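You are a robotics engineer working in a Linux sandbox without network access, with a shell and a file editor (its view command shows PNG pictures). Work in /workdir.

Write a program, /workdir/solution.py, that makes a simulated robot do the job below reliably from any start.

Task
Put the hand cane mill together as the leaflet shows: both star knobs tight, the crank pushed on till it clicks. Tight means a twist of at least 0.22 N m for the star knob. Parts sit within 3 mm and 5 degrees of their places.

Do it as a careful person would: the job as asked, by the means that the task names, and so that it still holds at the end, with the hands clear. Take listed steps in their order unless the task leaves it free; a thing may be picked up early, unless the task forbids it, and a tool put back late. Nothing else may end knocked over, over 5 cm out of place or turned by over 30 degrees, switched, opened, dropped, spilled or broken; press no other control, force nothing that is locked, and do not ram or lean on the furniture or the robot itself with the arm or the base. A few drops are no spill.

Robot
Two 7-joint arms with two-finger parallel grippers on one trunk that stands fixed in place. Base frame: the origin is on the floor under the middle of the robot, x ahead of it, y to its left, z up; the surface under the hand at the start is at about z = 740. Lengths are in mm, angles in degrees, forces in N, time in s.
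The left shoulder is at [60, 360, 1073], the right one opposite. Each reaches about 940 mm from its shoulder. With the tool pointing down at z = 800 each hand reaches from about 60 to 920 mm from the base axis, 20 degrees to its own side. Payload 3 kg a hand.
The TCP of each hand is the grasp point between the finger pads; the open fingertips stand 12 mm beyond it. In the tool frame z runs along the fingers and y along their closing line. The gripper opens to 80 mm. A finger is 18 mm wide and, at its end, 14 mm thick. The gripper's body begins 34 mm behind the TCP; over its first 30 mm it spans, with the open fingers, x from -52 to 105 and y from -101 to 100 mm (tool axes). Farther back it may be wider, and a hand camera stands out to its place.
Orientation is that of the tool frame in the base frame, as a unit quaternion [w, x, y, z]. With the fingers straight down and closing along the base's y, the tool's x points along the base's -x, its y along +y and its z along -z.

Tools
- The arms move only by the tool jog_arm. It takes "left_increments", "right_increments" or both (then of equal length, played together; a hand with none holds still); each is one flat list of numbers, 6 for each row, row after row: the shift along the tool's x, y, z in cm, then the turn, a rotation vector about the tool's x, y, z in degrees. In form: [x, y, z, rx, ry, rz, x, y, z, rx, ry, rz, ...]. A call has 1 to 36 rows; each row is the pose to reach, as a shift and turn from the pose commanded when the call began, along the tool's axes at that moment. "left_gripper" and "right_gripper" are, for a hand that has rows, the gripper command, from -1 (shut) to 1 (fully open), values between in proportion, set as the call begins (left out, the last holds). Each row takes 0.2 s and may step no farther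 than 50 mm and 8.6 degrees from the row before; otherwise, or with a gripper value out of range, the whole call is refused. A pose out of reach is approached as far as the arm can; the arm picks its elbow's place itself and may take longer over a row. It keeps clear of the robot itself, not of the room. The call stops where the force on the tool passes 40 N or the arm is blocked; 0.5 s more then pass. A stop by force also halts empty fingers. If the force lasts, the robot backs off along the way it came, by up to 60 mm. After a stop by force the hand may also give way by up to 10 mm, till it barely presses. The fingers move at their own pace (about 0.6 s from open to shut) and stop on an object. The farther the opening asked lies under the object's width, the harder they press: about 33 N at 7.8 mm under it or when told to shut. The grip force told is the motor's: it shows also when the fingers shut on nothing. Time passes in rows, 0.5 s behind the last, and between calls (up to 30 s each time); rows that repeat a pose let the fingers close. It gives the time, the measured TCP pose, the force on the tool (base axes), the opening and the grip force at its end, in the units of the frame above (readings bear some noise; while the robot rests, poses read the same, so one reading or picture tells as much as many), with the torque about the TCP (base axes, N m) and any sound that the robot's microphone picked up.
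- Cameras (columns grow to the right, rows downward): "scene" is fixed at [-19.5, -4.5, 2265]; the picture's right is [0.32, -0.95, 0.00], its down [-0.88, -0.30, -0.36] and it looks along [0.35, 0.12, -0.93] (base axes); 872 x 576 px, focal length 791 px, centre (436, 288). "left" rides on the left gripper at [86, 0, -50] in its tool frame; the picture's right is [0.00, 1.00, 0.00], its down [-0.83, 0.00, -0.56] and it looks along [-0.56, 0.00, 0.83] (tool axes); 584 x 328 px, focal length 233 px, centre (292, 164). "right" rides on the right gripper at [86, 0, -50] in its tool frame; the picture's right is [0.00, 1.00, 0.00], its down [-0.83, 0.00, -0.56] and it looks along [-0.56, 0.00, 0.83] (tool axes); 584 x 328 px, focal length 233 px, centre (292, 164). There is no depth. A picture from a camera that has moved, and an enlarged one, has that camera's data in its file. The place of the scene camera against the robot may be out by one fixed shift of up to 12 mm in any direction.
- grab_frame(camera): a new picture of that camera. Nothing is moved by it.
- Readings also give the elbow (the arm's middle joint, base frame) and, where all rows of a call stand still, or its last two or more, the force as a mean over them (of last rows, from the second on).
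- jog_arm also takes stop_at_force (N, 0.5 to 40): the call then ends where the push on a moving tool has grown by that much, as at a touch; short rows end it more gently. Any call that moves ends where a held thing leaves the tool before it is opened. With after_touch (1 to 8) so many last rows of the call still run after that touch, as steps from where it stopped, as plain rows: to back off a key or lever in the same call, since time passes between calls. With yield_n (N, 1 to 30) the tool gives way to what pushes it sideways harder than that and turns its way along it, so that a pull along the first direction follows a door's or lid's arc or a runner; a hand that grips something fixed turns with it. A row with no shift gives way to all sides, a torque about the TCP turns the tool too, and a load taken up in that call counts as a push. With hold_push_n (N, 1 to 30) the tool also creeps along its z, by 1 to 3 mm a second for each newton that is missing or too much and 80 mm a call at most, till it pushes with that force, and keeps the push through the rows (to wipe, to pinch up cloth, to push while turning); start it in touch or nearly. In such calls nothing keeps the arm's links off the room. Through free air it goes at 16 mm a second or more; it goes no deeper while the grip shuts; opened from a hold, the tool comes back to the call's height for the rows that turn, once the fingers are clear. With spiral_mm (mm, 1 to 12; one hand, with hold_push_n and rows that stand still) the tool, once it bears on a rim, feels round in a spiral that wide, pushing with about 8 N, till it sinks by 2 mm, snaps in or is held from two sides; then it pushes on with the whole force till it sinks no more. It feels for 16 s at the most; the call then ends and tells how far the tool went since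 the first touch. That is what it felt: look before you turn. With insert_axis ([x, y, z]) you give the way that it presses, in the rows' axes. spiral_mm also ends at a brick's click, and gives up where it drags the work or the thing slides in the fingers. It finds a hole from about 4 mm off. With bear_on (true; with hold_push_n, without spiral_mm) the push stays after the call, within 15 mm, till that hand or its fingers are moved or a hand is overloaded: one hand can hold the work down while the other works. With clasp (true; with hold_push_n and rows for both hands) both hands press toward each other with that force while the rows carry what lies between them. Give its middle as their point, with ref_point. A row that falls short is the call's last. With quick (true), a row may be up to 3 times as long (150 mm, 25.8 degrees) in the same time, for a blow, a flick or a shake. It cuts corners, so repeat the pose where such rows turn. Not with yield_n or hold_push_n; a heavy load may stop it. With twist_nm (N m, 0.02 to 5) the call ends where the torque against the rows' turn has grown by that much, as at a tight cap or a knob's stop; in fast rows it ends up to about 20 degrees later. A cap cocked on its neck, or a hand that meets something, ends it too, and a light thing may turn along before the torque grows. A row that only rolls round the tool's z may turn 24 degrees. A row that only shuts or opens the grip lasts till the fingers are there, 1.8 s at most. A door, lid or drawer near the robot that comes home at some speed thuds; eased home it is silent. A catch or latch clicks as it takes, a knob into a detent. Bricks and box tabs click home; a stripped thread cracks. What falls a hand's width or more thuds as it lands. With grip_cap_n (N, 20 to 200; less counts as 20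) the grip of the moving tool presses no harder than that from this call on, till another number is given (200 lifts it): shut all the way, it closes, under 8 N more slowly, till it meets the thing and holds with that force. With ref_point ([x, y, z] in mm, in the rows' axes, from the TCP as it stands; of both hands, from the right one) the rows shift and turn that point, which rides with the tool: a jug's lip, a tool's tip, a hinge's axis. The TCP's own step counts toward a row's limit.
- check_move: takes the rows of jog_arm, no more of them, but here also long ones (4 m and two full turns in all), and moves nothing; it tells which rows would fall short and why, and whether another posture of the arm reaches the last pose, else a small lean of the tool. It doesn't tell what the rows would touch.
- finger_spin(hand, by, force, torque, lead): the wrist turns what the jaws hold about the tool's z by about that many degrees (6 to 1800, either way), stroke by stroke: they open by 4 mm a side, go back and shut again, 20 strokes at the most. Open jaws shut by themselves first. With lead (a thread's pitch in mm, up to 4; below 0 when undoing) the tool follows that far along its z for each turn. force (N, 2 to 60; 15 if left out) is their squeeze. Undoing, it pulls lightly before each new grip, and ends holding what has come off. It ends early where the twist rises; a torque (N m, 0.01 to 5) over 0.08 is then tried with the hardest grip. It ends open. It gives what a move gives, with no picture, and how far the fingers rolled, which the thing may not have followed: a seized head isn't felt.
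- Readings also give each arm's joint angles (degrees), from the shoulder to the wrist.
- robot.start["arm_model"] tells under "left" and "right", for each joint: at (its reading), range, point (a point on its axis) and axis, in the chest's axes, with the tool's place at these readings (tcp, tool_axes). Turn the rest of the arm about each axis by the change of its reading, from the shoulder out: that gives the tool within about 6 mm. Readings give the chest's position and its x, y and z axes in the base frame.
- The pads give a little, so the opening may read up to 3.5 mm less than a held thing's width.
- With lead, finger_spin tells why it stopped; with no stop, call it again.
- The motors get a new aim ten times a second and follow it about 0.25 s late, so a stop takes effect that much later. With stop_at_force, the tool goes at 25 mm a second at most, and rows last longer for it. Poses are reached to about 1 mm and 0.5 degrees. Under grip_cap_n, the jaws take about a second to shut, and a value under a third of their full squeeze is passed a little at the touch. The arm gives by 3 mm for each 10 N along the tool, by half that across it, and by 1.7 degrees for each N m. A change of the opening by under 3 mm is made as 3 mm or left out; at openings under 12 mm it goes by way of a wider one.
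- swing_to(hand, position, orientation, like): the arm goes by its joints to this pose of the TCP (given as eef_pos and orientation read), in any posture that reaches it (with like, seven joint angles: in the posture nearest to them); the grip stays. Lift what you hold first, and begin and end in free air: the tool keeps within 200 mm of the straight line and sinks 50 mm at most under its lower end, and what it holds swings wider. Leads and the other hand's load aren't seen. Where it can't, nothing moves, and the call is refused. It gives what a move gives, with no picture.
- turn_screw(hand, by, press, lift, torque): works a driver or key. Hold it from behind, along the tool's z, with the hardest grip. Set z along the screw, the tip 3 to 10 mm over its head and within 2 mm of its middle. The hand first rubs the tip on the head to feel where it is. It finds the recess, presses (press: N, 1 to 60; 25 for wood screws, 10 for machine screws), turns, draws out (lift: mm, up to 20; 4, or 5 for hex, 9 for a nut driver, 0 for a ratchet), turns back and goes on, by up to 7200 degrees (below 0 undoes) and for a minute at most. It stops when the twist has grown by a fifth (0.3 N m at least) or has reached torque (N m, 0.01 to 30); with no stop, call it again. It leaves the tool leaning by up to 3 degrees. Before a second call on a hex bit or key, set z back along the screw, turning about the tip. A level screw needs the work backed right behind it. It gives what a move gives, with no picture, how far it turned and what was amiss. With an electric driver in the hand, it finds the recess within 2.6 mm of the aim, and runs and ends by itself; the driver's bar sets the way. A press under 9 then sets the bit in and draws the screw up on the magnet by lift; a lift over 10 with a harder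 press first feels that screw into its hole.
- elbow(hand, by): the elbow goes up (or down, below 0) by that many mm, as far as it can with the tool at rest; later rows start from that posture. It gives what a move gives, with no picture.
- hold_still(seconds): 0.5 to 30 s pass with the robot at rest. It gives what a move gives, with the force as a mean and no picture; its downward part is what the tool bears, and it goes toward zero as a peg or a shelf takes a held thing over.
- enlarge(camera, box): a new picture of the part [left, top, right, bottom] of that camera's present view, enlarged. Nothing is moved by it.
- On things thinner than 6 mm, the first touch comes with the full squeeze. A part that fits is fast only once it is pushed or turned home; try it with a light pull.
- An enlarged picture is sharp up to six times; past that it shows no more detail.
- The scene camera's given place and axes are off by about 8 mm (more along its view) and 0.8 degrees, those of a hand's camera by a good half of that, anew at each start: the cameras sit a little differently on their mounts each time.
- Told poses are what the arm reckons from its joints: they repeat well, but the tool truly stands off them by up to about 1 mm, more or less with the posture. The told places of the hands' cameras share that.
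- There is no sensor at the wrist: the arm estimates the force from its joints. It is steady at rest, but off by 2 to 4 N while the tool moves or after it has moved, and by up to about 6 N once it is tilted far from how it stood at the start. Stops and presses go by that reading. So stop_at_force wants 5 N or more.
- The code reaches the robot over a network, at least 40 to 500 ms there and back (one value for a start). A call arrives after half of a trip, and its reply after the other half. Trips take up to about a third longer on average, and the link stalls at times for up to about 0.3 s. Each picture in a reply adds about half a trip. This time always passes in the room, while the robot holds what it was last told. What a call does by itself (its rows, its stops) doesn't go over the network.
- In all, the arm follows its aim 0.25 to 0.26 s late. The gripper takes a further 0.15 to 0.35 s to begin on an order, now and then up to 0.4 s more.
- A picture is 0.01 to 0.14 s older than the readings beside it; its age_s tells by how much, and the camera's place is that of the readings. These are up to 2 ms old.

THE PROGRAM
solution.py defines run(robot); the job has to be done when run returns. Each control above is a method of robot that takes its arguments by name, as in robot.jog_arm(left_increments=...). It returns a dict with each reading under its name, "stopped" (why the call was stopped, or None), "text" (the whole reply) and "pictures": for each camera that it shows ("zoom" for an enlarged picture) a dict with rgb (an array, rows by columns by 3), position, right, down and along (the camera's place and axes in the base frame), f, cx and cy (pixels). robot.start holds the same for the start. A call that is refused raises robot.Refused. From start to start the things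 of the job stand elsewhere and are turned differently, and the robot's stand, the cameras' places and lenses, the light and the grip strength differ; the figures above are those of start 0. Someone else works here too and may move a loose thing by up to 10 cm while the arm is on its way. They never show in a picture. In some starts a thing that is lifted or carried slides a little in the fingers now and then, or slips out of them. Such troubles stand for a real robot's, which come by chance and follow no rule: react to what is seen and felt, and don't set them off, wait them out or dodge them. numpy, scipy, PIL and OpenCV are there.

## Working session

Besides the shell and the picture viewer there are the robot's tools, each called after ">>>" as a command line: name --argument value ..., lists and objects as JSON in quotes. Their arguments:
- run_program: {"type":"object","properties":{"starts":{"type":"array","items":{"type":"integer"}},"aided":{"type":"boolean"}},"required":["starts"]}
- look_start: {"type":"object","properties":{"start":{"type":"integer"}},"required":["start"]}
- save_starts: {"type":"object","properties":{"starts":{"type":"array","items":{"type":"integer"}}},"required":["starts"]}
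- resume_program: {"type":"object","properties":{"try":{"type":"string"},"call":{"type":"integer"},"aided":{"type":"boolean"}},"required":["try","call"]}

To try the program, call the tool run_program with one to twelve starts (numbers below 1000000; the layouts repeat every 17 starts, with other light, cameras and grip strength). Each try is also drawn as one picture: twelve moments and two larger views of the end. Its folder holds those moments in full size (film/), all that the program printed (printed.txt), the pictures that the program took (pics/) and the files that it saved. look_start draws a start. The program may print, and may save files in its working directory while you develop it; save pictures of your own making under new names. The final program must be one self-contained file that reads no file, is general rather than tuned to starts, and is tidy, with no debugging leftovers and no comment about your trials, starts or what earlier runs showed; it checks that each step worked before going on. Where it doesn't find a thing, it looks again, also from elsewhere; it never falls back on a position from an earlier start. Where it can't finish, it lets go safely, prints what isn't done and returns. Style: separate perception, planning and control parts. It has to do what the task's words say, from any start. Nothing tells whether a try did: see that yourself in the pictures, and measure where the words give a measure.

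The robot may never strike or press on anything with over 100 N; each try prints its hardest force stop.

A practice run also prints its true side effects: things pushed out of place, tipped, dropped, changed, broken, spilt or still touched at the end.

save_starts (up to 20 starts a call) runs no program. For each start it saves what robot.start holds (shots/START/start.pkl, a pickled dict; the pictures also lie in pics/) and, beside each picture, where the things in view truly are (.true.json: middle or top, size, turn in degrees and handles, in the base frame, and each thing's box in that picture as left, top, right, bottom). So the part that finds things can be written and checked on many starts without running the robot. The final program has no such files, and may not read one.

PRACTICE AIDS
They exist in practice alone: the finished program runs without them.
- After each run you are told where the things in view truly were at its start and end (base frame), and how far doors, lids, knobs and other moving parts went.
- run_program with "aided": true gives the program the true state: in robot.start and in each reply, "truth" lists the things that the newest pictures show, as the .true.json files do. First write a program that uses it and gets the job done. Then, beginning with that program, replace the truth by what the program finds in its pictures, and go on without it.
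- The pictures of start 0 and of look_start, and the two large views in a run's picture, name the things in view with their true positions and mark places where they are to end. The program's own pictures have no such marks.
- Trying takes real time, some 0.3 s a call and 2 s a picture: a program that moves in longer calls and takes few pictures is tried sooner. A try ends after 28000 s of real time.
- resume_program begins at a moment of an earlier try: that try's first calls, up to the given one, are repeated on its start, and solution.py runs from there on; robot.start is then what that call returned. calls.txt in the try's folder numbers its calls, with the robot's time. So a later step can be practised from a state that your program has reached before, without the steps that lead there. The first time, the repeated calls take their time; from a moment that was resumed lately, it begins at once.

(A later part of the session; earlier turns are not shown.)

View /workdir/view/a.jpg

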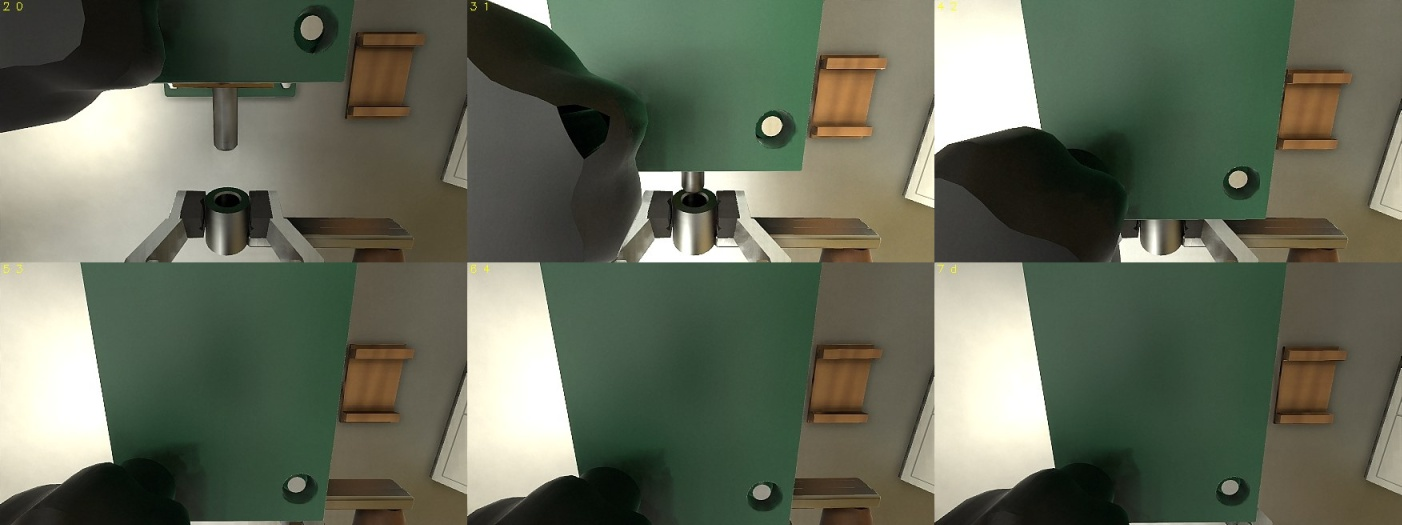

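```bash
cd /workdir && ls src dev && wc -l src/*.py && cat src/00_head.py src/10_shapes.py
```

```text
dev:
ba0.py
build.sh
c1.py
d1.py
d2.py
d3.py
debug.py
dims.py
dims2.py
dv.py
e1.py
e2.py
e3.py
e4.py
hooks.py
lay0.pkl
lay1.pkl
lay10.pkl
lay11.pkl
lay2.pkl
lay3.pkl
lay4.pkl
lay5.pkl
lay6.pkl
lay7.pkl
lay8.pkl
lay9.pkl
lg.sh
lib.py
m1.py
m2.py
m3.py
mont.py
mounts1.pkl
p1.py
p2.py
pv.py
py
s1.py
sub.py
t.py
x1.py
x2.py
xlib.py

src:
00_head.py
10_shapes.py
20_view.py
30_search.py
35_scene.py
40_steps.py
45_plan.py
60_arm.py
70_job.py
  202 src/00_head.py
  161 src/10_shapes.py
  232 src/20_view.py
  145 src/30_search.py
  143 src/35_scene.py
  111 src/40_steps.py
  302 src/45_plan.py
  146 src/60_arm.py
  190 src/70_job.py
 1632 total
"""Puts the hand cane mill together with two arms, in the order of the leaflet.

Geometry    rigid poses, and the parts and the hand as unions of convex pieces
Perception  finds those shapes in pictures by their edges and colours
Planning    arm postures, grips and ways that touch nothing
Control     motion, touch and grip of one arm
Job         the steps of the leaflet, each checked before the next

Lengths are in mm and angles in degrees. A pose is a 4 x 4 matrix.
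"""
import itertools
from dataclasses import dataclass, replace
from functools import cached_property, lru_cache

import cv2
import numpy as np
from scipy.ndimage import median_filter
from scipy.optimize import linear_sum_assignment
from scipy.spatial import ConvexHull, cKDTree
from scipy.spatial.transform import Rotation

# =============================================================================
# Geometry
# =============================================================================

TABLE = 740.0


def shift(x=0.0, y=0.0, z=0.0):
    pose = np.eye(4)
    pose[:3, 3] = x, y, z
    return pose


def screw(six):
    """The pose given by a shift and a rotation vector."""
    pose = shift(*six[:3])
    pose[:3, :3] = cv2.Rodrigues(np.radians(np.asarray(six[3:], float)))[0]
    return pose


def unscrew(pose):
    return np.r_[pose[:3, 3], Rotation.from_matrix(pose[:3, :3]).as_rotvec(degrees=True)]


def turn(x=0.0, y=0.0, z=0.0):
    return screw([0, 0, 0, x, y, z])


def inverse(pose):
    return np.linalg.inv(pose)


def apply(pose, points):
    return np.asarray(points, float) @ pose[:3, :3].T + pose[:3, 3]


def pose_from_axes(position, axes):
    pose = shift(*position)
    left, _, right = np.linalg.svd(np.transpose(axes))
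    pose[:3, :3] = left @ right
    return pose


def blend(first, second, share):
    return first @ screw(unscrew(inverse(first) @ second) * share)


def apart(first, second):
    """Distance and angle between two poses."""
    six = unscrew(inverse(first) @ second)
    return np.linalg.norm(six[:3]), np.linalg.norm(six[3:])


def heading(pose):
    return np.degrees(np.arctan2(pose[1, 0], pose[0, 0]))


def unit(vectors):
    return vectors / np.maximum(np.linalg.norm(vectors, axis=-1, keepdims=True), 1e-9)


DOWN = turn(y=180)


class Piece:
    """The convex hull of some corners, with the tint of its surface."""

    def __init__(self, corners, tint=None):
        self.corners = np.asarray(corners, float)
        self.tint = tint

    def moved(self, pose):
        return Piece(apply(pose, self.corners), self.tint)

    @cached_property
    def hull(self):
        return ConvexHull(self.corners)

    @cached_property
    def planes(self):
        return np.unique(self.hull.equations.round(5), axis=0)

    def edges(self):
        """Each edge as the numbers of its corners and the normals of its two faces."""
        normals, faces = self.hull.equations[:, :3], self.hull.simplices
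        for face, neighbours in enumerate(self.hull.neighbors):
            for k, other in enumerate(neighbours):
                if other > face and normals[face] @ normals[other] < 0.99999:
                    yield faces[face, k - 1], faces[face, k - 2], normals[face], normals[other]


def box(x, y, z, tint=None):
    """A box from a range along each axis; a single number is a half width."""
    return Piece(list(itertools.product(*[(-r, r) if np.isscalar(r) else r for r in (x, y, z)])), tint)


def lathe(profile, tint=None, at=(0, 0), sides=24):
    """A round piece about an upright axis, from pairs of radius and height."""
    angles = (np.arange(sides) + 0.5) * 2 * np.pi / sides
    return Piece([(at[0] + r * np.cos(a), at[1] + r * np.sin(a), z) for r, z in profile for a in angles], tint)


def rod(radius, low, high, tint=None, at=(0, 0)):
    return lathe([(radius, low), (radius, high)], tint, at)


def loft(sections, tint=None):
    """A piece through level rectangles, each given as ranges in x and y and a height."""
    return Piece(np.vstack([box(x, y, (z,)).corners for x, y, z in sections]), tint)


class Shape:
    """A rigid union of convex pieces, with points along its edges and on its skin."""

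    def __init__(self, pieces, spacing=1.5):
        self.pieces = list(pieces)
        self.spacing = spacing
        self.corners = np.vstack([piece.corners for piece in self.pieces])
        self.middle = (self.corners.min(0) + self.corners.max(0)) / 2
        self.radius = np.linalg.norm(self.corners - self.middle, axis=1).max()
        self.planes = np.vstack([piece.planes for piece in self.pieces]).astype(np.float32)
        self.firsts = np.cumsum([0] + [len(piece.planes) for piece in self.pieces[:-1]])

    def heights(self, points):
        return np.asarray(points, np.float32) @ self.planes[:, :3].T + self.planes[:, 3]

    def clearance(self, points):
        """How far, at least, each point lies outside the shape; below zero inside it."""
        return np.maximum.reduceat(self.heights(points), self.firsts, axis=1).min(axis=1)

    def hides(self, points, eye, margin):
        """Whether the shape, grown by the margin, lies between each point and the eye."""
        here, there = self.heights(points) - margin, self.heights(eye) - margin
        with np.errstate(divide="ignore", invalid="ignore"):
            crossing = here / (here - there)
        enter = np.where(here > 0, np.where(there > 0, 2, crossing), 0)
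        leave = np.where((there > 0) & (here <= 0), crossing, 1)
        return (np.maximum.reduceat(enter, self.firsts, axis=1)
                < np.minimum.reduceat(leave, self.firsts, axis=1)).any(axis=1)

    @cached_property
    def edges(self):
        """Points on the outer edges: place, direction and the normals on both sides."""
        rows = []
        for piece in self.pieces:
            for i, j, first, second in piece.edges():
                start, span = piece.corners[i], piece.corners[j] - piece.corners[i]
                count = max(1, round(np.linalg.norm(span) / self.spacing))
                rows += [(start + span * (k + 0.5) / count, span, first, second) for k in range(count)]
        place, span, first, second = np.transpose(rows, (1, 0, 2))
        outer = np.ones(len(place), bool)
        for normal in (first, second, unit(first + second)):
            outer &= self.clearance(place + 0.3 * normal) > 0.1
        return place[outer], unit(span[outer]), first[outer], second[outer]

    @cached_property
    def skin(self):
        """Points spread over the outer faces: place, normal and tint."""
        chance = np.random.default_rng(0)
        places, normals, tints = [], [], []
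        for piece in self.pieces:
            faces = piece.corners[piece.hull.simplices]
            areas = np.linalg.norm(np.cross(faces[:, 1] - faces[:, 0], faces[:, 2] - faces[:, 0]), axis=1) / 2
            count = int(areas.sum() / (2 * self.spacing) ** 2) + 1
            chosen = chance.choice(len(faces), count, p=areas / areas.sum())
            places.append(np.einsum("nk,nkd->nd", chance.dirichlet([1, 1, 1], count), faces[chosen]))
            normals.append(piece.hull.equations[chosen, :3])
            tints += [piece.tint or ""] * count
        places, normals = np.vstack(places), np.vstack(normals)
        outer = self.clearance(places + 0.3 * normals) > 0.1
        return places[outer], normals[outer], np.array(tints)[outer]

    @cached_property
    def wires(self):
        return np.vstack([self.corners, self.edges[0]])

    def least_clearance(self, points, enough):
        low, high = self.corners.min(0) - enough, self.corners.max(0) + enough
        near = points[((points > low) & (points < high)).all(axis=1)]
        return min(float(self.clearance(near).min()), enough) if len(near) else enough



# The mill's axes: the origin is on the table midway between the uprights, y runs
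# along the rollers towards the gears and z is up.
SIDES = (-1, 1)
UPRIGHT = 58.5
STUD = 21.35
POCKET = 93.8
PLATE = 10.0
PAN_LEDGE = 12.0
POST_TOP = 155.0
STUD_TOP = 179.5
LONG_SHAFT = 100.0


def frame_shape():
    pieces = [loft([(70.2, (-80.1, 117.6), 0), (70.2, (-80.1, 117.6), 6.1), (66.3, (-76.2, 113.7), PLATE)], "green")]
    for side in SIDES:
        thick = side * UPRIGHT + np.array([-7.8, 7.8])
        pieces.append(loft([(44.5, thick, PLATE), (28.8, thick, 51.8)], "green"))
        for post in SIDES:
            wide, narrow = (post * np.array([inner, 28.8]) for inner in (13.9, 15.5))
            top, tip = (STUD_TOP, 3.0) if post == side else (164.4, 2.5)
            pieces += [loft([(wide, thick, 51.8), (wide, thick, 150.9), (narrow, thick, POST_TOP)], "green"),
                       lathe([(3.8, POST_TOP), (3.8, top - 2), (tip, top)], at=(post * STUD, side * UPRIGHT), sides=16),
                       lathe([(5.2, PLATE), (5.2, 12)], at=(post * 58.5, 17.2 + side * 83.7), sides=12)]
        pieces += [box((side * 57.05, side * 61.4), 29.9, (PLATE, 15), "green"),
                   box((side * 37.3, side * 41.2), (72.1, 115.5), (PLATE, 16.3), "green"),
                   box(41.2, (POCKET + side * 17.15, POCKET + side * 21.7), (PLATE, 16.3), "green")]
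    return Shape(pieces, 2.5)


def pan_shape():
    outer = np.array([(43.3, 50.4), (41.9, 53.6), (38.7, 55), (-38.7, 55), (-41.9, 53.6), (-43.3, 50.4)])
    outer = np.vstack([outer, -outer])
    rings = [(outer, 0), (outer, 22), (outer * [0.97, 0.976], 23.5), (outer * [0.936, 0.95], 22), (outer * [0.936, 0.95], 0)]
    walls = [Piece([(*ring[k - j], z) for ring, z in rings for j in (0, 1)]) for k in range(len(outer))]
    ledges = [box(40, (side * 46, side * 52.5), (2, PAN_LEDGE)) for side in SIDES]
    return Shape([box(41, 53, (0, 2)), *walls, *ledges], 2.5)


def block_shape(height, top_groove, bottom_groove, pin=False):
    angles = np.linspace(0, np.pi, 7)
    across, deep = 6.5 * np.cos(angles), 6.5 * np.sin(angles)
    pieces = [Piece([(12.5 * end, across[j], z) for end in SIDES for j in (k, k + 1)
                     for z in (deep[j] * bottom_groove, height - deep[j] * top_groove)], "brass") for k in range(6)]
    for side in SIDES:
        pieces.append(box(12.5, (side * 6.5, side * 13), (0, height), "brass"))
        pieces += [box((end * 8.75, end * 12.5), (side * 13, side * 19), (0, height), "brass") for end in SIDES]
    if pin:
        pieces.append(lathe([(4, height), (4, 28), (2.7, 30)], "brass", sides=16))
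    return Shape(pieces, 1.2)


def roller_shape(shaft):
    pieces = [rod(21.8, -44, 44), rod(5.8, 44, 80.2), rod(25.5, 80.2, 93.5, "black"),
              lathe([(5.8, -44), (5.8, 2 - shaft), (4.8, -shaft)])]
    return Shape([piece.moved(turn(x=-90)) for piece in pieces], 2.0)


def bridge_shape():
    hole_rims = [rod(4.7, 9, 10.15, at=(i * UPRIGHT, j * STUD)) for i in SIDES for j in SIDES]
    return Shape([box(69, 29, (0, 10), "green"), *hole_rims], 2.0)


def knob_shape():
    outline = [(0, 0), (12.5, 7.2), (16.4, 3.7), (18, 1.4)]
    levels = [(0.88, 13), (1, 16.6), (1, 24.6), (0.86, 28)]
    lobe = Piece([(x * size, y * size * side, z) for x, y in outline for side in SIDES for size, z in levels], "black")
    return Shape([rod(9.1, 0, 13, "black"), *[lobe.moved(turn(z=30 + 60 * k)) for k in range(6)]], 1.2)


def cover_shape():
    walls = [box(16, (side * 34, side * 36), (0, 143), "yellow") for side in SIDES]
    return Shape([box((-16, -14), 36, (0, 143), "yellow"), box(16, 36, (141, 143), "yellow"), *walls], 2.5)


def crank_shape():
    pieces = [rod(12, 0, 24), box((0, 97.5), 7.7, (17, 24)),
              lathe([(8, 24), (11.4, 32), (11.4, 88), (9, 94.5)], "wood", at=(88.5, 0))]
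    return Shape([piece.moved(turn(x=90)) for piece in pieces])


def rack_shape():
    cheeks = [box(62, (side * 52.4, side * 64.1), (4, 37.5), "wood") for side in SIDES]
    return Shape([box(68, 69.7, (0, 4), "wood"), *cheeks], 3.0)


@dataclass(frozen=True, eq=False)
class Kind:
    """A sort of thing: how many there are, the turn after which it looks the same, and its height as laid out."""
    name: str
    shape: Shape
    tint: str
    count: int = 1
    period: float = 180.0
    level: float = 0.0

    @cached_property
    def patch(self):
        """The middle and the radius of the part that has the tint."""
        places, _, tints = self.shape.skin
        places = places[tints == (self.tint or "")]
        return places.mean(0), 1.2 * np.sqrt(places.var(0).sum())


ROUND = 1.0
FRAME = Kind("frame", frame_shape(), "green", period=360)
PAN = Kind("juice pan", pan_shape(), None)
SIEVE = Kind("pulp sieve", Shape([box(38.2, 50.2, (0, 2.8)), box(17, 2.4, (2.8, 20.7))], 2.0), None)
LOW_BLOCK = Kind("low bearing block", block_shape(17.8, True, False), "brass", 2)
TALL_BLOCK = Kind("tall bearing block", block_shape(49, True, True), "brass", 2)
PINNED_BLOCK = Kind("pinned bearing block", block_shape(17.8, False, True, pin=True), "brass", 2)
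SHORT_ROLLER = Kind("short roller", roller_shape(74), "black", period=360, level=35.8)
LONG_ROLLER = Kind("long roller", roller_shape(LONG_SHAFT), "black", period=360, level=35.8)
BUFFER = Kind("rubber buffer", Shape([lathe([(9.6, 0), (11, 2), (11, 14), (9.6, 16)], "red")], 1.0), "red", 2, ROUND)
BRIDGE = Kind("bridge plate", bridge_shape(), "green", level=14)
KNOB = Kind("star knob", knob_shape(), "black", 2, 60)
COVER = Kind("gear cover", cover_shape(), "yellow", period=360)
CRANK = Kind("crank", crank_shape(), "wood", period=360, level=12)
RACK = Kind("roller rack", rack_shape(), "wood")
LEAFLET = Kind("leaflet", Shape([box((0, 297), 210, (-2, 0)).moved(turn(y=-60))], 5.0), None, period=360)
STAND = Kind("bridge stand", Shape([box(46, 29, (0, 14), "wood")], 3.0), "wood")


@dataclass(eq=False)
class Thing:
    kind: Kind
    pose: np.ndarray
    score: float = 0.0
    loose: bool = True

    @property
    def solid(self):
        return self.kind.shape, self.pose

    @property
    def middle(self):
        return apply(self.pose, self.kind.shape.middle)


@lru_cache(maxsize=200)
def fingers_shape(opening):
    """The fingers in the tool's axes."""
    pieces = []
    for side in SIDES:
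        def span(inner, outer):
            return side * (opening / 2 + np.array([inner, outer]))
        pieces += [loft([(8.8, layer, -5.2), (8.8, layer, 9.5), (6.5, layer, 12)]) for layer in (span(0, 9.5), span(9.5, 14.5))]
        pieces += [loft([(9, span(7.9, 15.5), -5.2), (10.5, span(18, 26), -23)]), box(10.5, span(12, 26), (-34, -23))]
    return Shape(pieces, 1.0)


HAND_BODY = Shape([loft([(20, 100, -34), (29, 100, -60), (29, 100, -107)]), box((73, 106), 12, (-83, -50)),
                   loft([((20, 40), 5, -98), ((20, 30), 5, -90), ((74, 84), 5, -70)]), box((-52, -29), 16, (-80, -45)),
                   lathe([(44.5, -107), (44.5, -260)], sides=12), box(30, (-88, 100), (-146, -107))])


@lru_cache(maxsize=None)
def hand_shape(opening):
    return Shape(fingers_shape(opening).pieces + HAND_BODY.pieces, 3.0)
```

```bash
cd /workdir && cat src/20_view.py src/30_search.py
```

```text
# =============================================================================
# Perception
# =============================================================================


def sample(image, pixels):
    pixels = np.asarray(pixels, np.float32)
    return cv2.remap(image, pixels[..., 0], pixels[..., 1], cv2.INTER_LINEAR)


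def ramp(values, low, high):
    return np.clip((values - low) / (high - low), 0, 1)


def edge_strength(steep, askew=0.0):
    """From 0 for the grain of a picture to 1 for a strong edge that runs the expected way."""
    return steep ** 4 / (steep ** 4 + (2.5 * askew) ** 4 + 2.5 ** 4) * np.sqrt(steep / (steep + 6))


def thinned(indices, most):
    return indices[np.linspace(0, len(indices) - 1, min(most, len(indices))).astype(int)]


# Each tint from a pixel's redness, yellowness and darkness.
TINTS = {
    "green": lambda r, y, d: ramp(-r, 0.12, 0.28) * ramp(y, -0.1, 0.05),
    "red": lambda r, y, d: ramp(r - 1.5 * y, 0.25, 0.45),
    "yellow": lambda r, y, d: ramp(y - 2 * r, 0.2, 0.45) * ramp(r, 0.08, 0.18),
    "brass": lambda r, y, d: ramp(r, 0.1, 0.2) * ramp(y, 0.2, 0.35) * ramp(y - r, 0, 0.15),
    "wood": lambda r, y, d: ramp(r, 0.12, 0.22) * ramp(y, 0.12, 0.22) * ramp(abs(y - r), 0.35, 0.15),
    "black": lambda r, y, d: ramp(d, 0.3, 0.55) * ramp(abs(r) + abs(y), 0.5, 0.3),
}
BEARINGS = 8


class View:
    """A picture with the pose of its camera, and the shapes known to stand in its way."""

    def __init__(self, picture, correction, blockers=()):
        self.rgb = np.asarray(picture["rgb"])
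        self.told = pose_from_axes(picture["position"], [picture[k] for k in ("right", "down", "along")])
        self.pose = self.told @ correction
        self.focal = picture["f"]
        self.centre = np.array([picture["cx"], picture["cy"]]) - 0.5
        self.size = np.array(self.rgb.shape[1::-1])
        self.blockers = list(blockers)

    @property
    def eye(self):
        return self.pose[:3, 3]

    def project(self, points):
        local = apply(inverse(self.pose), points)
        return local[..., :2] / np.maximum(local[..., 2:], 1.0) * self.focal + self.centre

    def shows(self, pixels, border=3):
        return ((pixels > border) & (pixels < self.size - 1 - border)).all(axis=-1)

    def on_level(self, pixels, height):
        """The points at a given height that these pixels show."""
        flat = (np.asarray(pixels, float) - self.centre) / self.focal
        rays = flat @ self.pose[:3, :2].T + self.pose[:3, 2]
        return self.eye + rays * (height - self.eye[2]) / np.minimum(rays[..., 2:], -1e-3)

    def scale(self, points):
        """Pixels to the millimetre at these points."""
        return self.focal / np.maximum((points - self.eye) @ self.pose[:3, 2], 1.0)

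    @cached_property
    def slopes(self):
        """Slopes of brightness and of two colour contrasts along x and y, in units of the grain."""
        root = np.sqrt(self.rgb.astype(np.float32) + 4)
        mix = np.float32([[0.3, 0.5, 0.2], [0.8, -0.8, 0], [0.35, 0.35, -0.7]])
        channels = cv2.GaussianBlur(root @ mix.T / root.mean(), (0, 0), 0.9)
        across, down = (cv2.Scharr(channels, -1, *order, scale=1 / 32) for order in ((1, 0), (0, 1)))
        grain = np.percentile(np.hypot(across, down)[::3, ::3], 40, axis=(0, 1))
        grain = np.hypot(grain, 0.0015).astype(np.float32)
        return across / grain, down / grain

    @cached_property
    def hues(self):
        rgb = cv2.GaussianBlur(self.rgb.astype(np.float32), (0, 0), 1.0)
        red, green, blue = cv2.split(np.log(rgb + np.median(rgb[::4, ::4]) / 18 + 0.5))
        coarse = cv2.resize(green, None, fx=1 / 16, fy=1 / 16, interpolation=cv2.INTER_AREA)
        around = np.maximum(median_filter(coarse, 9), np.median(coarse) - 0.15)
        return red - green, green - blue, cv2.resize(around, tuple(self.size)) - green

    def tinted(self, tint):
        return TINTS[tint](*self.hues)

    @cached_property
    def bearings(self):
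        """For each direction, a picture of the edges that run that way, from 0 to 255."""
        across, down = self.slopes
        xx, yy, xy = (cv2.blur(np.einsum("ijk,ijk->ij", a, b), (3, 3))
                      for a, b in ((across, across), (down, down), (across, down)))
        clear = np.hypot(xx - yy, 2 * xy) + 1e-6
        strength = 255 * edge_strength(np.sqrt(clear)) / clear ** 2
        angles = np.arange(BEARINGS, dtype=np.float32) * np.float32(2 * np.pi / BEARINGS)
        return [(strength * np.maximum((xx - yy) * np.cos(a) + 2 * xy * np.sin(a), 0) ** 2).astype(np.uint8) for a in angles]

    def silhouette(self, solids, tint=...):
        """The pixels that these shapes cover, or only those that show a given tint."""
        mask = np.zeros(self.size[::-1], np.uint8)
        pieces = [(apply(pose, piece.corners), piece.tint) for shape, pose in solids for piece in shape.pieces]
        for corners, own in sorted(pieces, key=lambda piece: -np.linalg.norm(piece[0].mean(0) - self.eye)):
            if ((corners - self.eye) @ self.pose[:3, 2]).min() > 5:
                hull = cv2.convexHull(np.round(self.project(corners) * 8).astype(np.int32))
                cv2.fillConvexPoly(mask, hull, int(tint in (..., own)), shift=3)
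        return mask

    @cached_property
    def hidden(self):
        return self.silhouette(self.blockers)

    def unhidden(self, points, shape, pose, others):
        """Which points of a shape are in the picture with nothing known in front of them."""
        seen = self.shows(self.project(points))
        blockers = [(blocker, place, 0.7) for blocker, place in [*self.blockers, *others] if place is not pose]
        for blocker, place, margin in [(shape, pose, 0.01), *blockers]:
            offset = apply(place, blocker.middle) - self.eye
            near = seen & (np.linalg.norm(np.cross(unit(points - self.eye), offset), axis=1) < blocker.radius + 1)
            if near.any():
                back = inverse(place)
                seen[near] = ~blocker.hides(apply(back, points[near]), apply(back, self.eye), margin)
        return seen

    def outline(self, shape, pose, others=(), most=1500):
        """The visible edge points of a shape: places, pixels and unit normals in the picture."""
        place, along, first, second = shape.edges
        sight = apply(inverse(pose), self.eye) - place
        front, back = (first * sight).sum(1) > 0, (second * sight).sum(1) > 0
        drawn = np.flatnonzero((front != back) | (front & ((first * second).sum(1) < 0.6)))
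        drawn = thinned(drawn[self.shows(self.project(apply(pose, place[drawn])))], most)
        lifted = place[drawn] + 0.2 * unit(first[drawn] + second[drawn])
        drawn = drawn[self.unhidden(apply(pose, lifted), shape, pose, others)]
        points = apply(pose, place[drawn])
        pixels = self.project(points)
        tangents = self.project(points + along[drawn] @ pose[:3, :3].T) - pixels
        broadside = np.linalg.norm(tangents, axis=1) > 0.25 * self.scale(points)
        return points[broadside], pixels[broadside], unit(tangents[broadside])[:, ::-1] * [1, -1]

    def face(self, shape, pose, tint, others=(), most=40):
        """Visible points of a shape's skin that have a tint."""
        places, normals, tints = shape.skin
        facing = (normals * unit(apply(inverse(pose), self.eye) - places)).sum(1) > 0.3
        chosen = thinned(np.flatnonzero(facing & (tints == tint)), most)
        points = apply(pose, places[chosen] + 0.2 * normals[chosen])
        return points[self.unhidden(points, shape, pose, others)]


class EdgeMatch:
    """The edges of a picture that lie near the visible edges of a shape."""

    def __init__(self, view, shape, pose, reach, others=()):
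        self.view = view
        self.points, pixels, normals = view.outline(shape, pose, others)
        self.scale = view.scale(self.points)
        flat = (pixels - view.centre) / view.focal
        self.pull = np.c_[normals, -(normals * flat).sum(1)] @ view.pose[:3, :3].T
        self.gaps = self.strengths = np.zeros((len(pixels), 1))
        if len(pixels):
            self._find_peaks(pixels, normals, int(np.clip(reach * self.scale.max(), 3, 60)) + 2)

    def _find_peaks(self, pixels, normals, span):
        steps = np.arange(-span, span + 1)
        lines = pixels[:, None] + steps[:, None] * normals[:, None]
        tangents = (normals[:, ::-1] * [1, -1])[:, None]
        across, down = (sum(sample(slope, lines + k * tangents) for k in (-2, 0, 2)) / 3 for slope in self.view.slopes)
        nx, ny = normals.astype(np.float32).T[:, :, None, None]
        steep = np.linalg.norm(across * nx + down * ny, axis=2)
        askew = np.linalg.norm(across * ny - down * nx, axis=2)[:, 1:-1]
        before, here, after = steep[:, :-2], steep[:, 1:-1], steep[:, 2:]
        strength = edge_strength(here, askew) * ((here >= before) & (here > after))
        gaps = steps[1:-1] + np.clip((after - before) / (2 * np.maximum(2 * here - before - after, 1e-6)), -1, 1)
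        best = np.argsort(-strength, axis=1)[:, :6]
        self.strengths = np.take_along_axis(strength, best, 1)
        self.gaps = np.take_along_axis(gaps, best, 1) / self.scale[:, None]

    def levers(self, pose):
        """How far each edge point moves across its edge for a small screw in the axes of a pose."""
        pull = self.pull @ pose[:3, :3]
        return np.c_[pull, np.radians(np.cross(apply(inverse(pose), self.points), pull))]

    def vote(self, moved, spread):
        """The gap that each point has to close and the weight of that, after it has moved so far."""
        spread = np.hypot(spread, 0.5 / self.scale)
        odds = self.strengths * np.exp(-0.5 * ((self.gaps - moved[:, None]) / spread[:, None]) ** 2)
        total = odds.sum(1)
        return (odds * self.gaps).sum(1) / (total + 1e-9), total / (total + 0.25) / spread ** 2 / (6 + len(total) / 25)

    def agreement(self):
        """For each point, how well an edge of the picture lies on it, from 0 to 1."""
        spread = np.hypot(0.4, 0.7 / self.scale)[:, None]
        return (self.strengths * np.exp(-0.5 * (self.gaps / spread) ** 2)).max(1)


def settle(matches, levers, offset, slack, reach):
    """The step of some parameters that lays the edges on the pictures', held back by their slack."""
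    step = np.zeros(len(slack))
    for spread in np.geomspace(max(reach / 2, 0.25), max(reach / 6, 0.2), 8):
        stiffness, force = np.diag(slack ** -2.0), -offset / slack ** 2
        for match, lever in zip(matches, levers):
            gap, weight = match.vote(lever @ step, spread)
            stiffness += lever.T @ (lever * weight[:, None])
            force += lever.T @ (gap * weight)
        step = np.linalg.solve(stiffness, force)
    return step


def narrowing(reach):
    return [reach / 2 ** k for k in range(5) if reach / 2 ** k > 0.9] + [0.6]


def fit(views, shape, guess, slack, reach, others=(), axes=None):
    """The pose near a guess at which a shape's edges lie on those of the views.

    The slack tells how far the guess may be out along and about its own axes, or the ones given."""
    first = axes = guess if axes is None else axes
    within = inverse(axes) @ guess
    for now in narrowing(reach):
        matches = [EdgeMatch(view, shape, axes @ within, now, others) for view in views]
        levers = [match.levers(axes) for match in matches]
        axes = axes @ screw(settle(matches, levers, unscrew(inverse(first) @ axes), np.array(slack, float), now))
    return axes @ within


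def edge_score(views, shape, pose, others=()):
    agreement = np.concatenate([EdgeMatch(view, shape, pose, 1, others).agreement() for view in views])
    return agreement.sum() / (len(agreement) + 5)



FAIR_MATCH, CLEAR_MATCH = 0.22, 0.4
FIXED = 0.001


def grown(mask, pixels):
    side = 2 * int(round(pixels)) + 1
    return cv2.dilate(mask, np.ones((side, side), np.uint8))


def tint_score(view, kind, pose, others=()):
    """The share of a thing's picture that has its tint, less the share of its surroundings that has."""
    free = view.silhouette([*view.blockers, *others]) == 0
    whole, inside = (view.silhouette([(kind.shape, pose)], tint) for tint in (..., kind.tint))
    margin = min(2 + 4 * view.scale(pose[:3, 3]), 20)
    tinted = view.tinted(kind.tint)
    inner, outer = tinted[free & (inside > 0)], tinted[free & (grown(inside, margin) > grown(whole, 1))]
    return inner.sum() / (len(inner) + 5) - outer.sum() / (len(outer) + 5)


def likeness(views, kind, pose, others=()):
    """How well the views agree with a thing at a pose, from 0 to 1."""
    score = edge_score(views, kind.shape, pose, others)
    if kind.tint:
        score *= ramp(np.mean([tint_score(view, kind, pose, others) for view in views]), -0.3, 0.9)
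    return score


def plain_stretch(view, frame):
    """The pixels of bare table top: the plain grey stretch on which the frame stands."""
    redness, yellowness, _ = view.hues
    rough = (cv2.blur(np.max(view.bearings, axis=0), (3, 3)) > 70) | (abs(redness) > 0.18) | (abs(yellowness) > 0.35)
    _, labels = cv2.connectedComponents(1 - grown(np.uint8(rough), 3), connectivity=4)
    beside = labels[(grown(view.silhouette([frame.solid]), 30) > 0) & (labels > 0)]
    return np.uint8(labels == np.bincount(beside).argmax())


def hull_pixels(mask):
    return cv2.convexHull(cv2.findNonZero(np.uint8(mask)))[:, 0]


def table_top(view, plain):
    rim = view.on_level(hull_pixels(plain), TABLE)
    return Shape([Piece(np.vstack([rim - (0, 0, 1000), rim + (0, 0, 1000)]))])


def strangers(view, plain, known):
    """The room that unknown things on the table may take up."""
    rest = cv2.fillConvexPoly(np.zeros_like(plain), hull_pixels(plain), 1)
    rest[(grown(plain, 3) > 0) | (grown(view.silhouette([*view.blockers, *known]), 8) > 0)] = 0
    count, labels = cv2.connectedComponents(cv2.morphologyEx(rest, cv2.MORPH_OPEN, np.ones((19, 19), np.uint8)))
    outlines = [hull_pixels(labels == label) for label in range(1, count)]
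    return [(Shape([Piece(np.vstack([view.on_level(outline, TABLE + z) for z in (0, 120)]))], 6.0), np.eye(4))
            for outline in outlines]


def blobs(view, kind, others, table, most):
    """Points where the picture has a patch of a kind's size and tint, or of edges, that nothing known explains."""
    middle, radius = kind.patch
    height = TABLE + kind.level + middle[2]
    sign = view.tinted(kind.tint) if kind.tint else np.max(view.bearings, axis=0) / np.float32(100)
    sign = sign * (grown(view.silhouette([*view.blockers, *others]), 3) == 0)
    step = max(radius / 6, 3)
    ground = np.stack(np.meshgrid(np.arange(150, 1250, step), np.arange(-900, 1000, step), height, indexing="ij"), -1)[:, :, 0]
    flat = sample(cv2.GaussianBlur(sign, (0, 0), np.clip(view.scale(ground).min() * step / 2, 0.5, 4)), view.project(ground))
    contrast = cv2.GaussianBlur(flat, (0, 0), 0.6 * radius / step) - cv2.GaussianBlur(flat, (0, 0), 1.5 * radius / step)
    peaks = (contrast == grown(contrast, radius / step / 1.5)) & (contrast > 0.04)
    spots = ground[peaks][np.argsort(-contrast[peaks])]
    return spots[table.clearance(spots) < 0][:most]


def sweep(view, kind, poses, radius, step, others=(), most=3):
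    """The likeliest few of some poses, each tried at all level shifts within a radius."""
    across = np.arange(-(radius // step), radius // step + 1) * step
    shifts = np.array([(x, y, 0) for x in across for y in across if np.hypot(x, y) <= radius])
    blur = np.clip(step * view.scale(poses[0][:3, 3]), 1, 16)
    bearings = np.array([cv2.GaussianBlur(grown(edges, blur / 2), (0, 0), blur / 2) for edges in view.bearings])
    tinted = view.tinted(kind.tint) if kind.tint else None

    def cells(points):
        pixels = np.clip(np.round(view.project(points + shifts[:, None])).astype(int), 0, view.size - 1)
        return pixels[..., 1], pixels[..., 0]

    tried = []
    for pose in poses:
        points, _, normals = view.outline(kind.shape, pose, others, 160)
        bearing = np.round(np.arctan2(normals[:, 1], normals[:, 0]) / np.pi * BEARINGS).astype(int) % BEARINGS
        scores = bearings[(bearing, *cells(points))].sum(1) / 255 / (len(points) + 5)
        if kind.tint:
            face = view.face(kind.shape, pose, kind.tint, others)
            scores += 0.4 * tinted[cells(face)].sum(1) / (len(face) + 1)
        tried += [(scores[k], shift(*shifts[k]) @ pose) for k in np.argsort(-scores)[:3]]
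    best = []
    for _, pose in sorted(tried, key=lambda entry: -entry[0]):
        if len(best) < most and all(displacement(kind.shape, pose, other) > 2.5 * step for other in best):
            best.append(pose)
    return best


def displacement(shape, first, second):
    """How far the corner that moves most goes between two poses."""
    return np.linalg.norm(apply(first, shape.corners) - apply(second, shape.corners), axis=1).max()


def standing_slack(kind, level):
    return [level, level, FIXED, FIXED, FIXED, FIXED if kind.period == ROUND else 10]


def search(views, kind, guess, radius, span, others=()):
    """The best match for a thing on the table, within a radius of a guess and a span of turns about the upright."""
    spot = apply(guess, kind.patch[0])
    step = max(kind.shape.radius / 18, 1.5 / views[-1].scale(spot), 1.5)
    farthest = np.linalg.norm((apply(guess, kind.shape.corners) - spot)[:, :2], axis=1).max()
    count = int(np.radians(span) * farthest / step / 3)
    poses = [shift(*spot) @ turn(z=k * span / (2 * count + 1)) @ shift(*-spot) @ guess for k in range(-count, count + 1)]
    fitted = [fit(views, kind.shape, pose, standing_slack(kind, 3 * step), 2 * step, others, shift(*pose[:3, 3]))
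              for pose in sweep(views[-1], kind, poses, radius, step, others)]
    return max((Thing(kind, pose, likeness(views, kind, pose, others)) for pose in fitted), key=lambda thing: thing.score)


def as_laid_out(view, kind, spot):
    """The pose of a thing that stands the right way up, with its tinted part where the view shows a spot."""
    middle = kind.patch[0]
    return shift(*view.on_level(view.project(spot), TABLE + kind.level + middle[2]) - middle)


def survey(overview, close_up, wanted, known, table):
    """Finds things of the wanted kinds, which may look alike, each at a spot of its own."""
    others = [thing.solid for thing in known]
    kinds = list(dict.fromkeys(wanted))
    rows = []
    for spot in blobs(overview, wanted[0], others, table, len(wanted) + 4):
        view = close_up(overview, spot, 2 * max(kind.shape.radius for kind in kinds))
        found = {kind: search([view], kind, as_laid_out(view, kind, spot), 6 + 0.4 * kind.patch[1], kind.period, others)
                 for kind in kinds}
        row = [found[kind] for kind in wanted]
        if all(np.linalg.norm(row[0].middle - earlier[0].middle) > 22 for earlier in rows):
            rows.append(row)
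        if sum(max(thing.score for thing in row) > CLEAR_MATCH for row in rows) >= len(wanted):
            break
    if not rows:
        return []
    pairs = linear_sum_assignment([[thing.score for thing in row] for row in rows], maximize=True)
    return [rows[i][j] for i, j in zip(*pairs) if rows[i][j].score > FAIR_MATCH]
```

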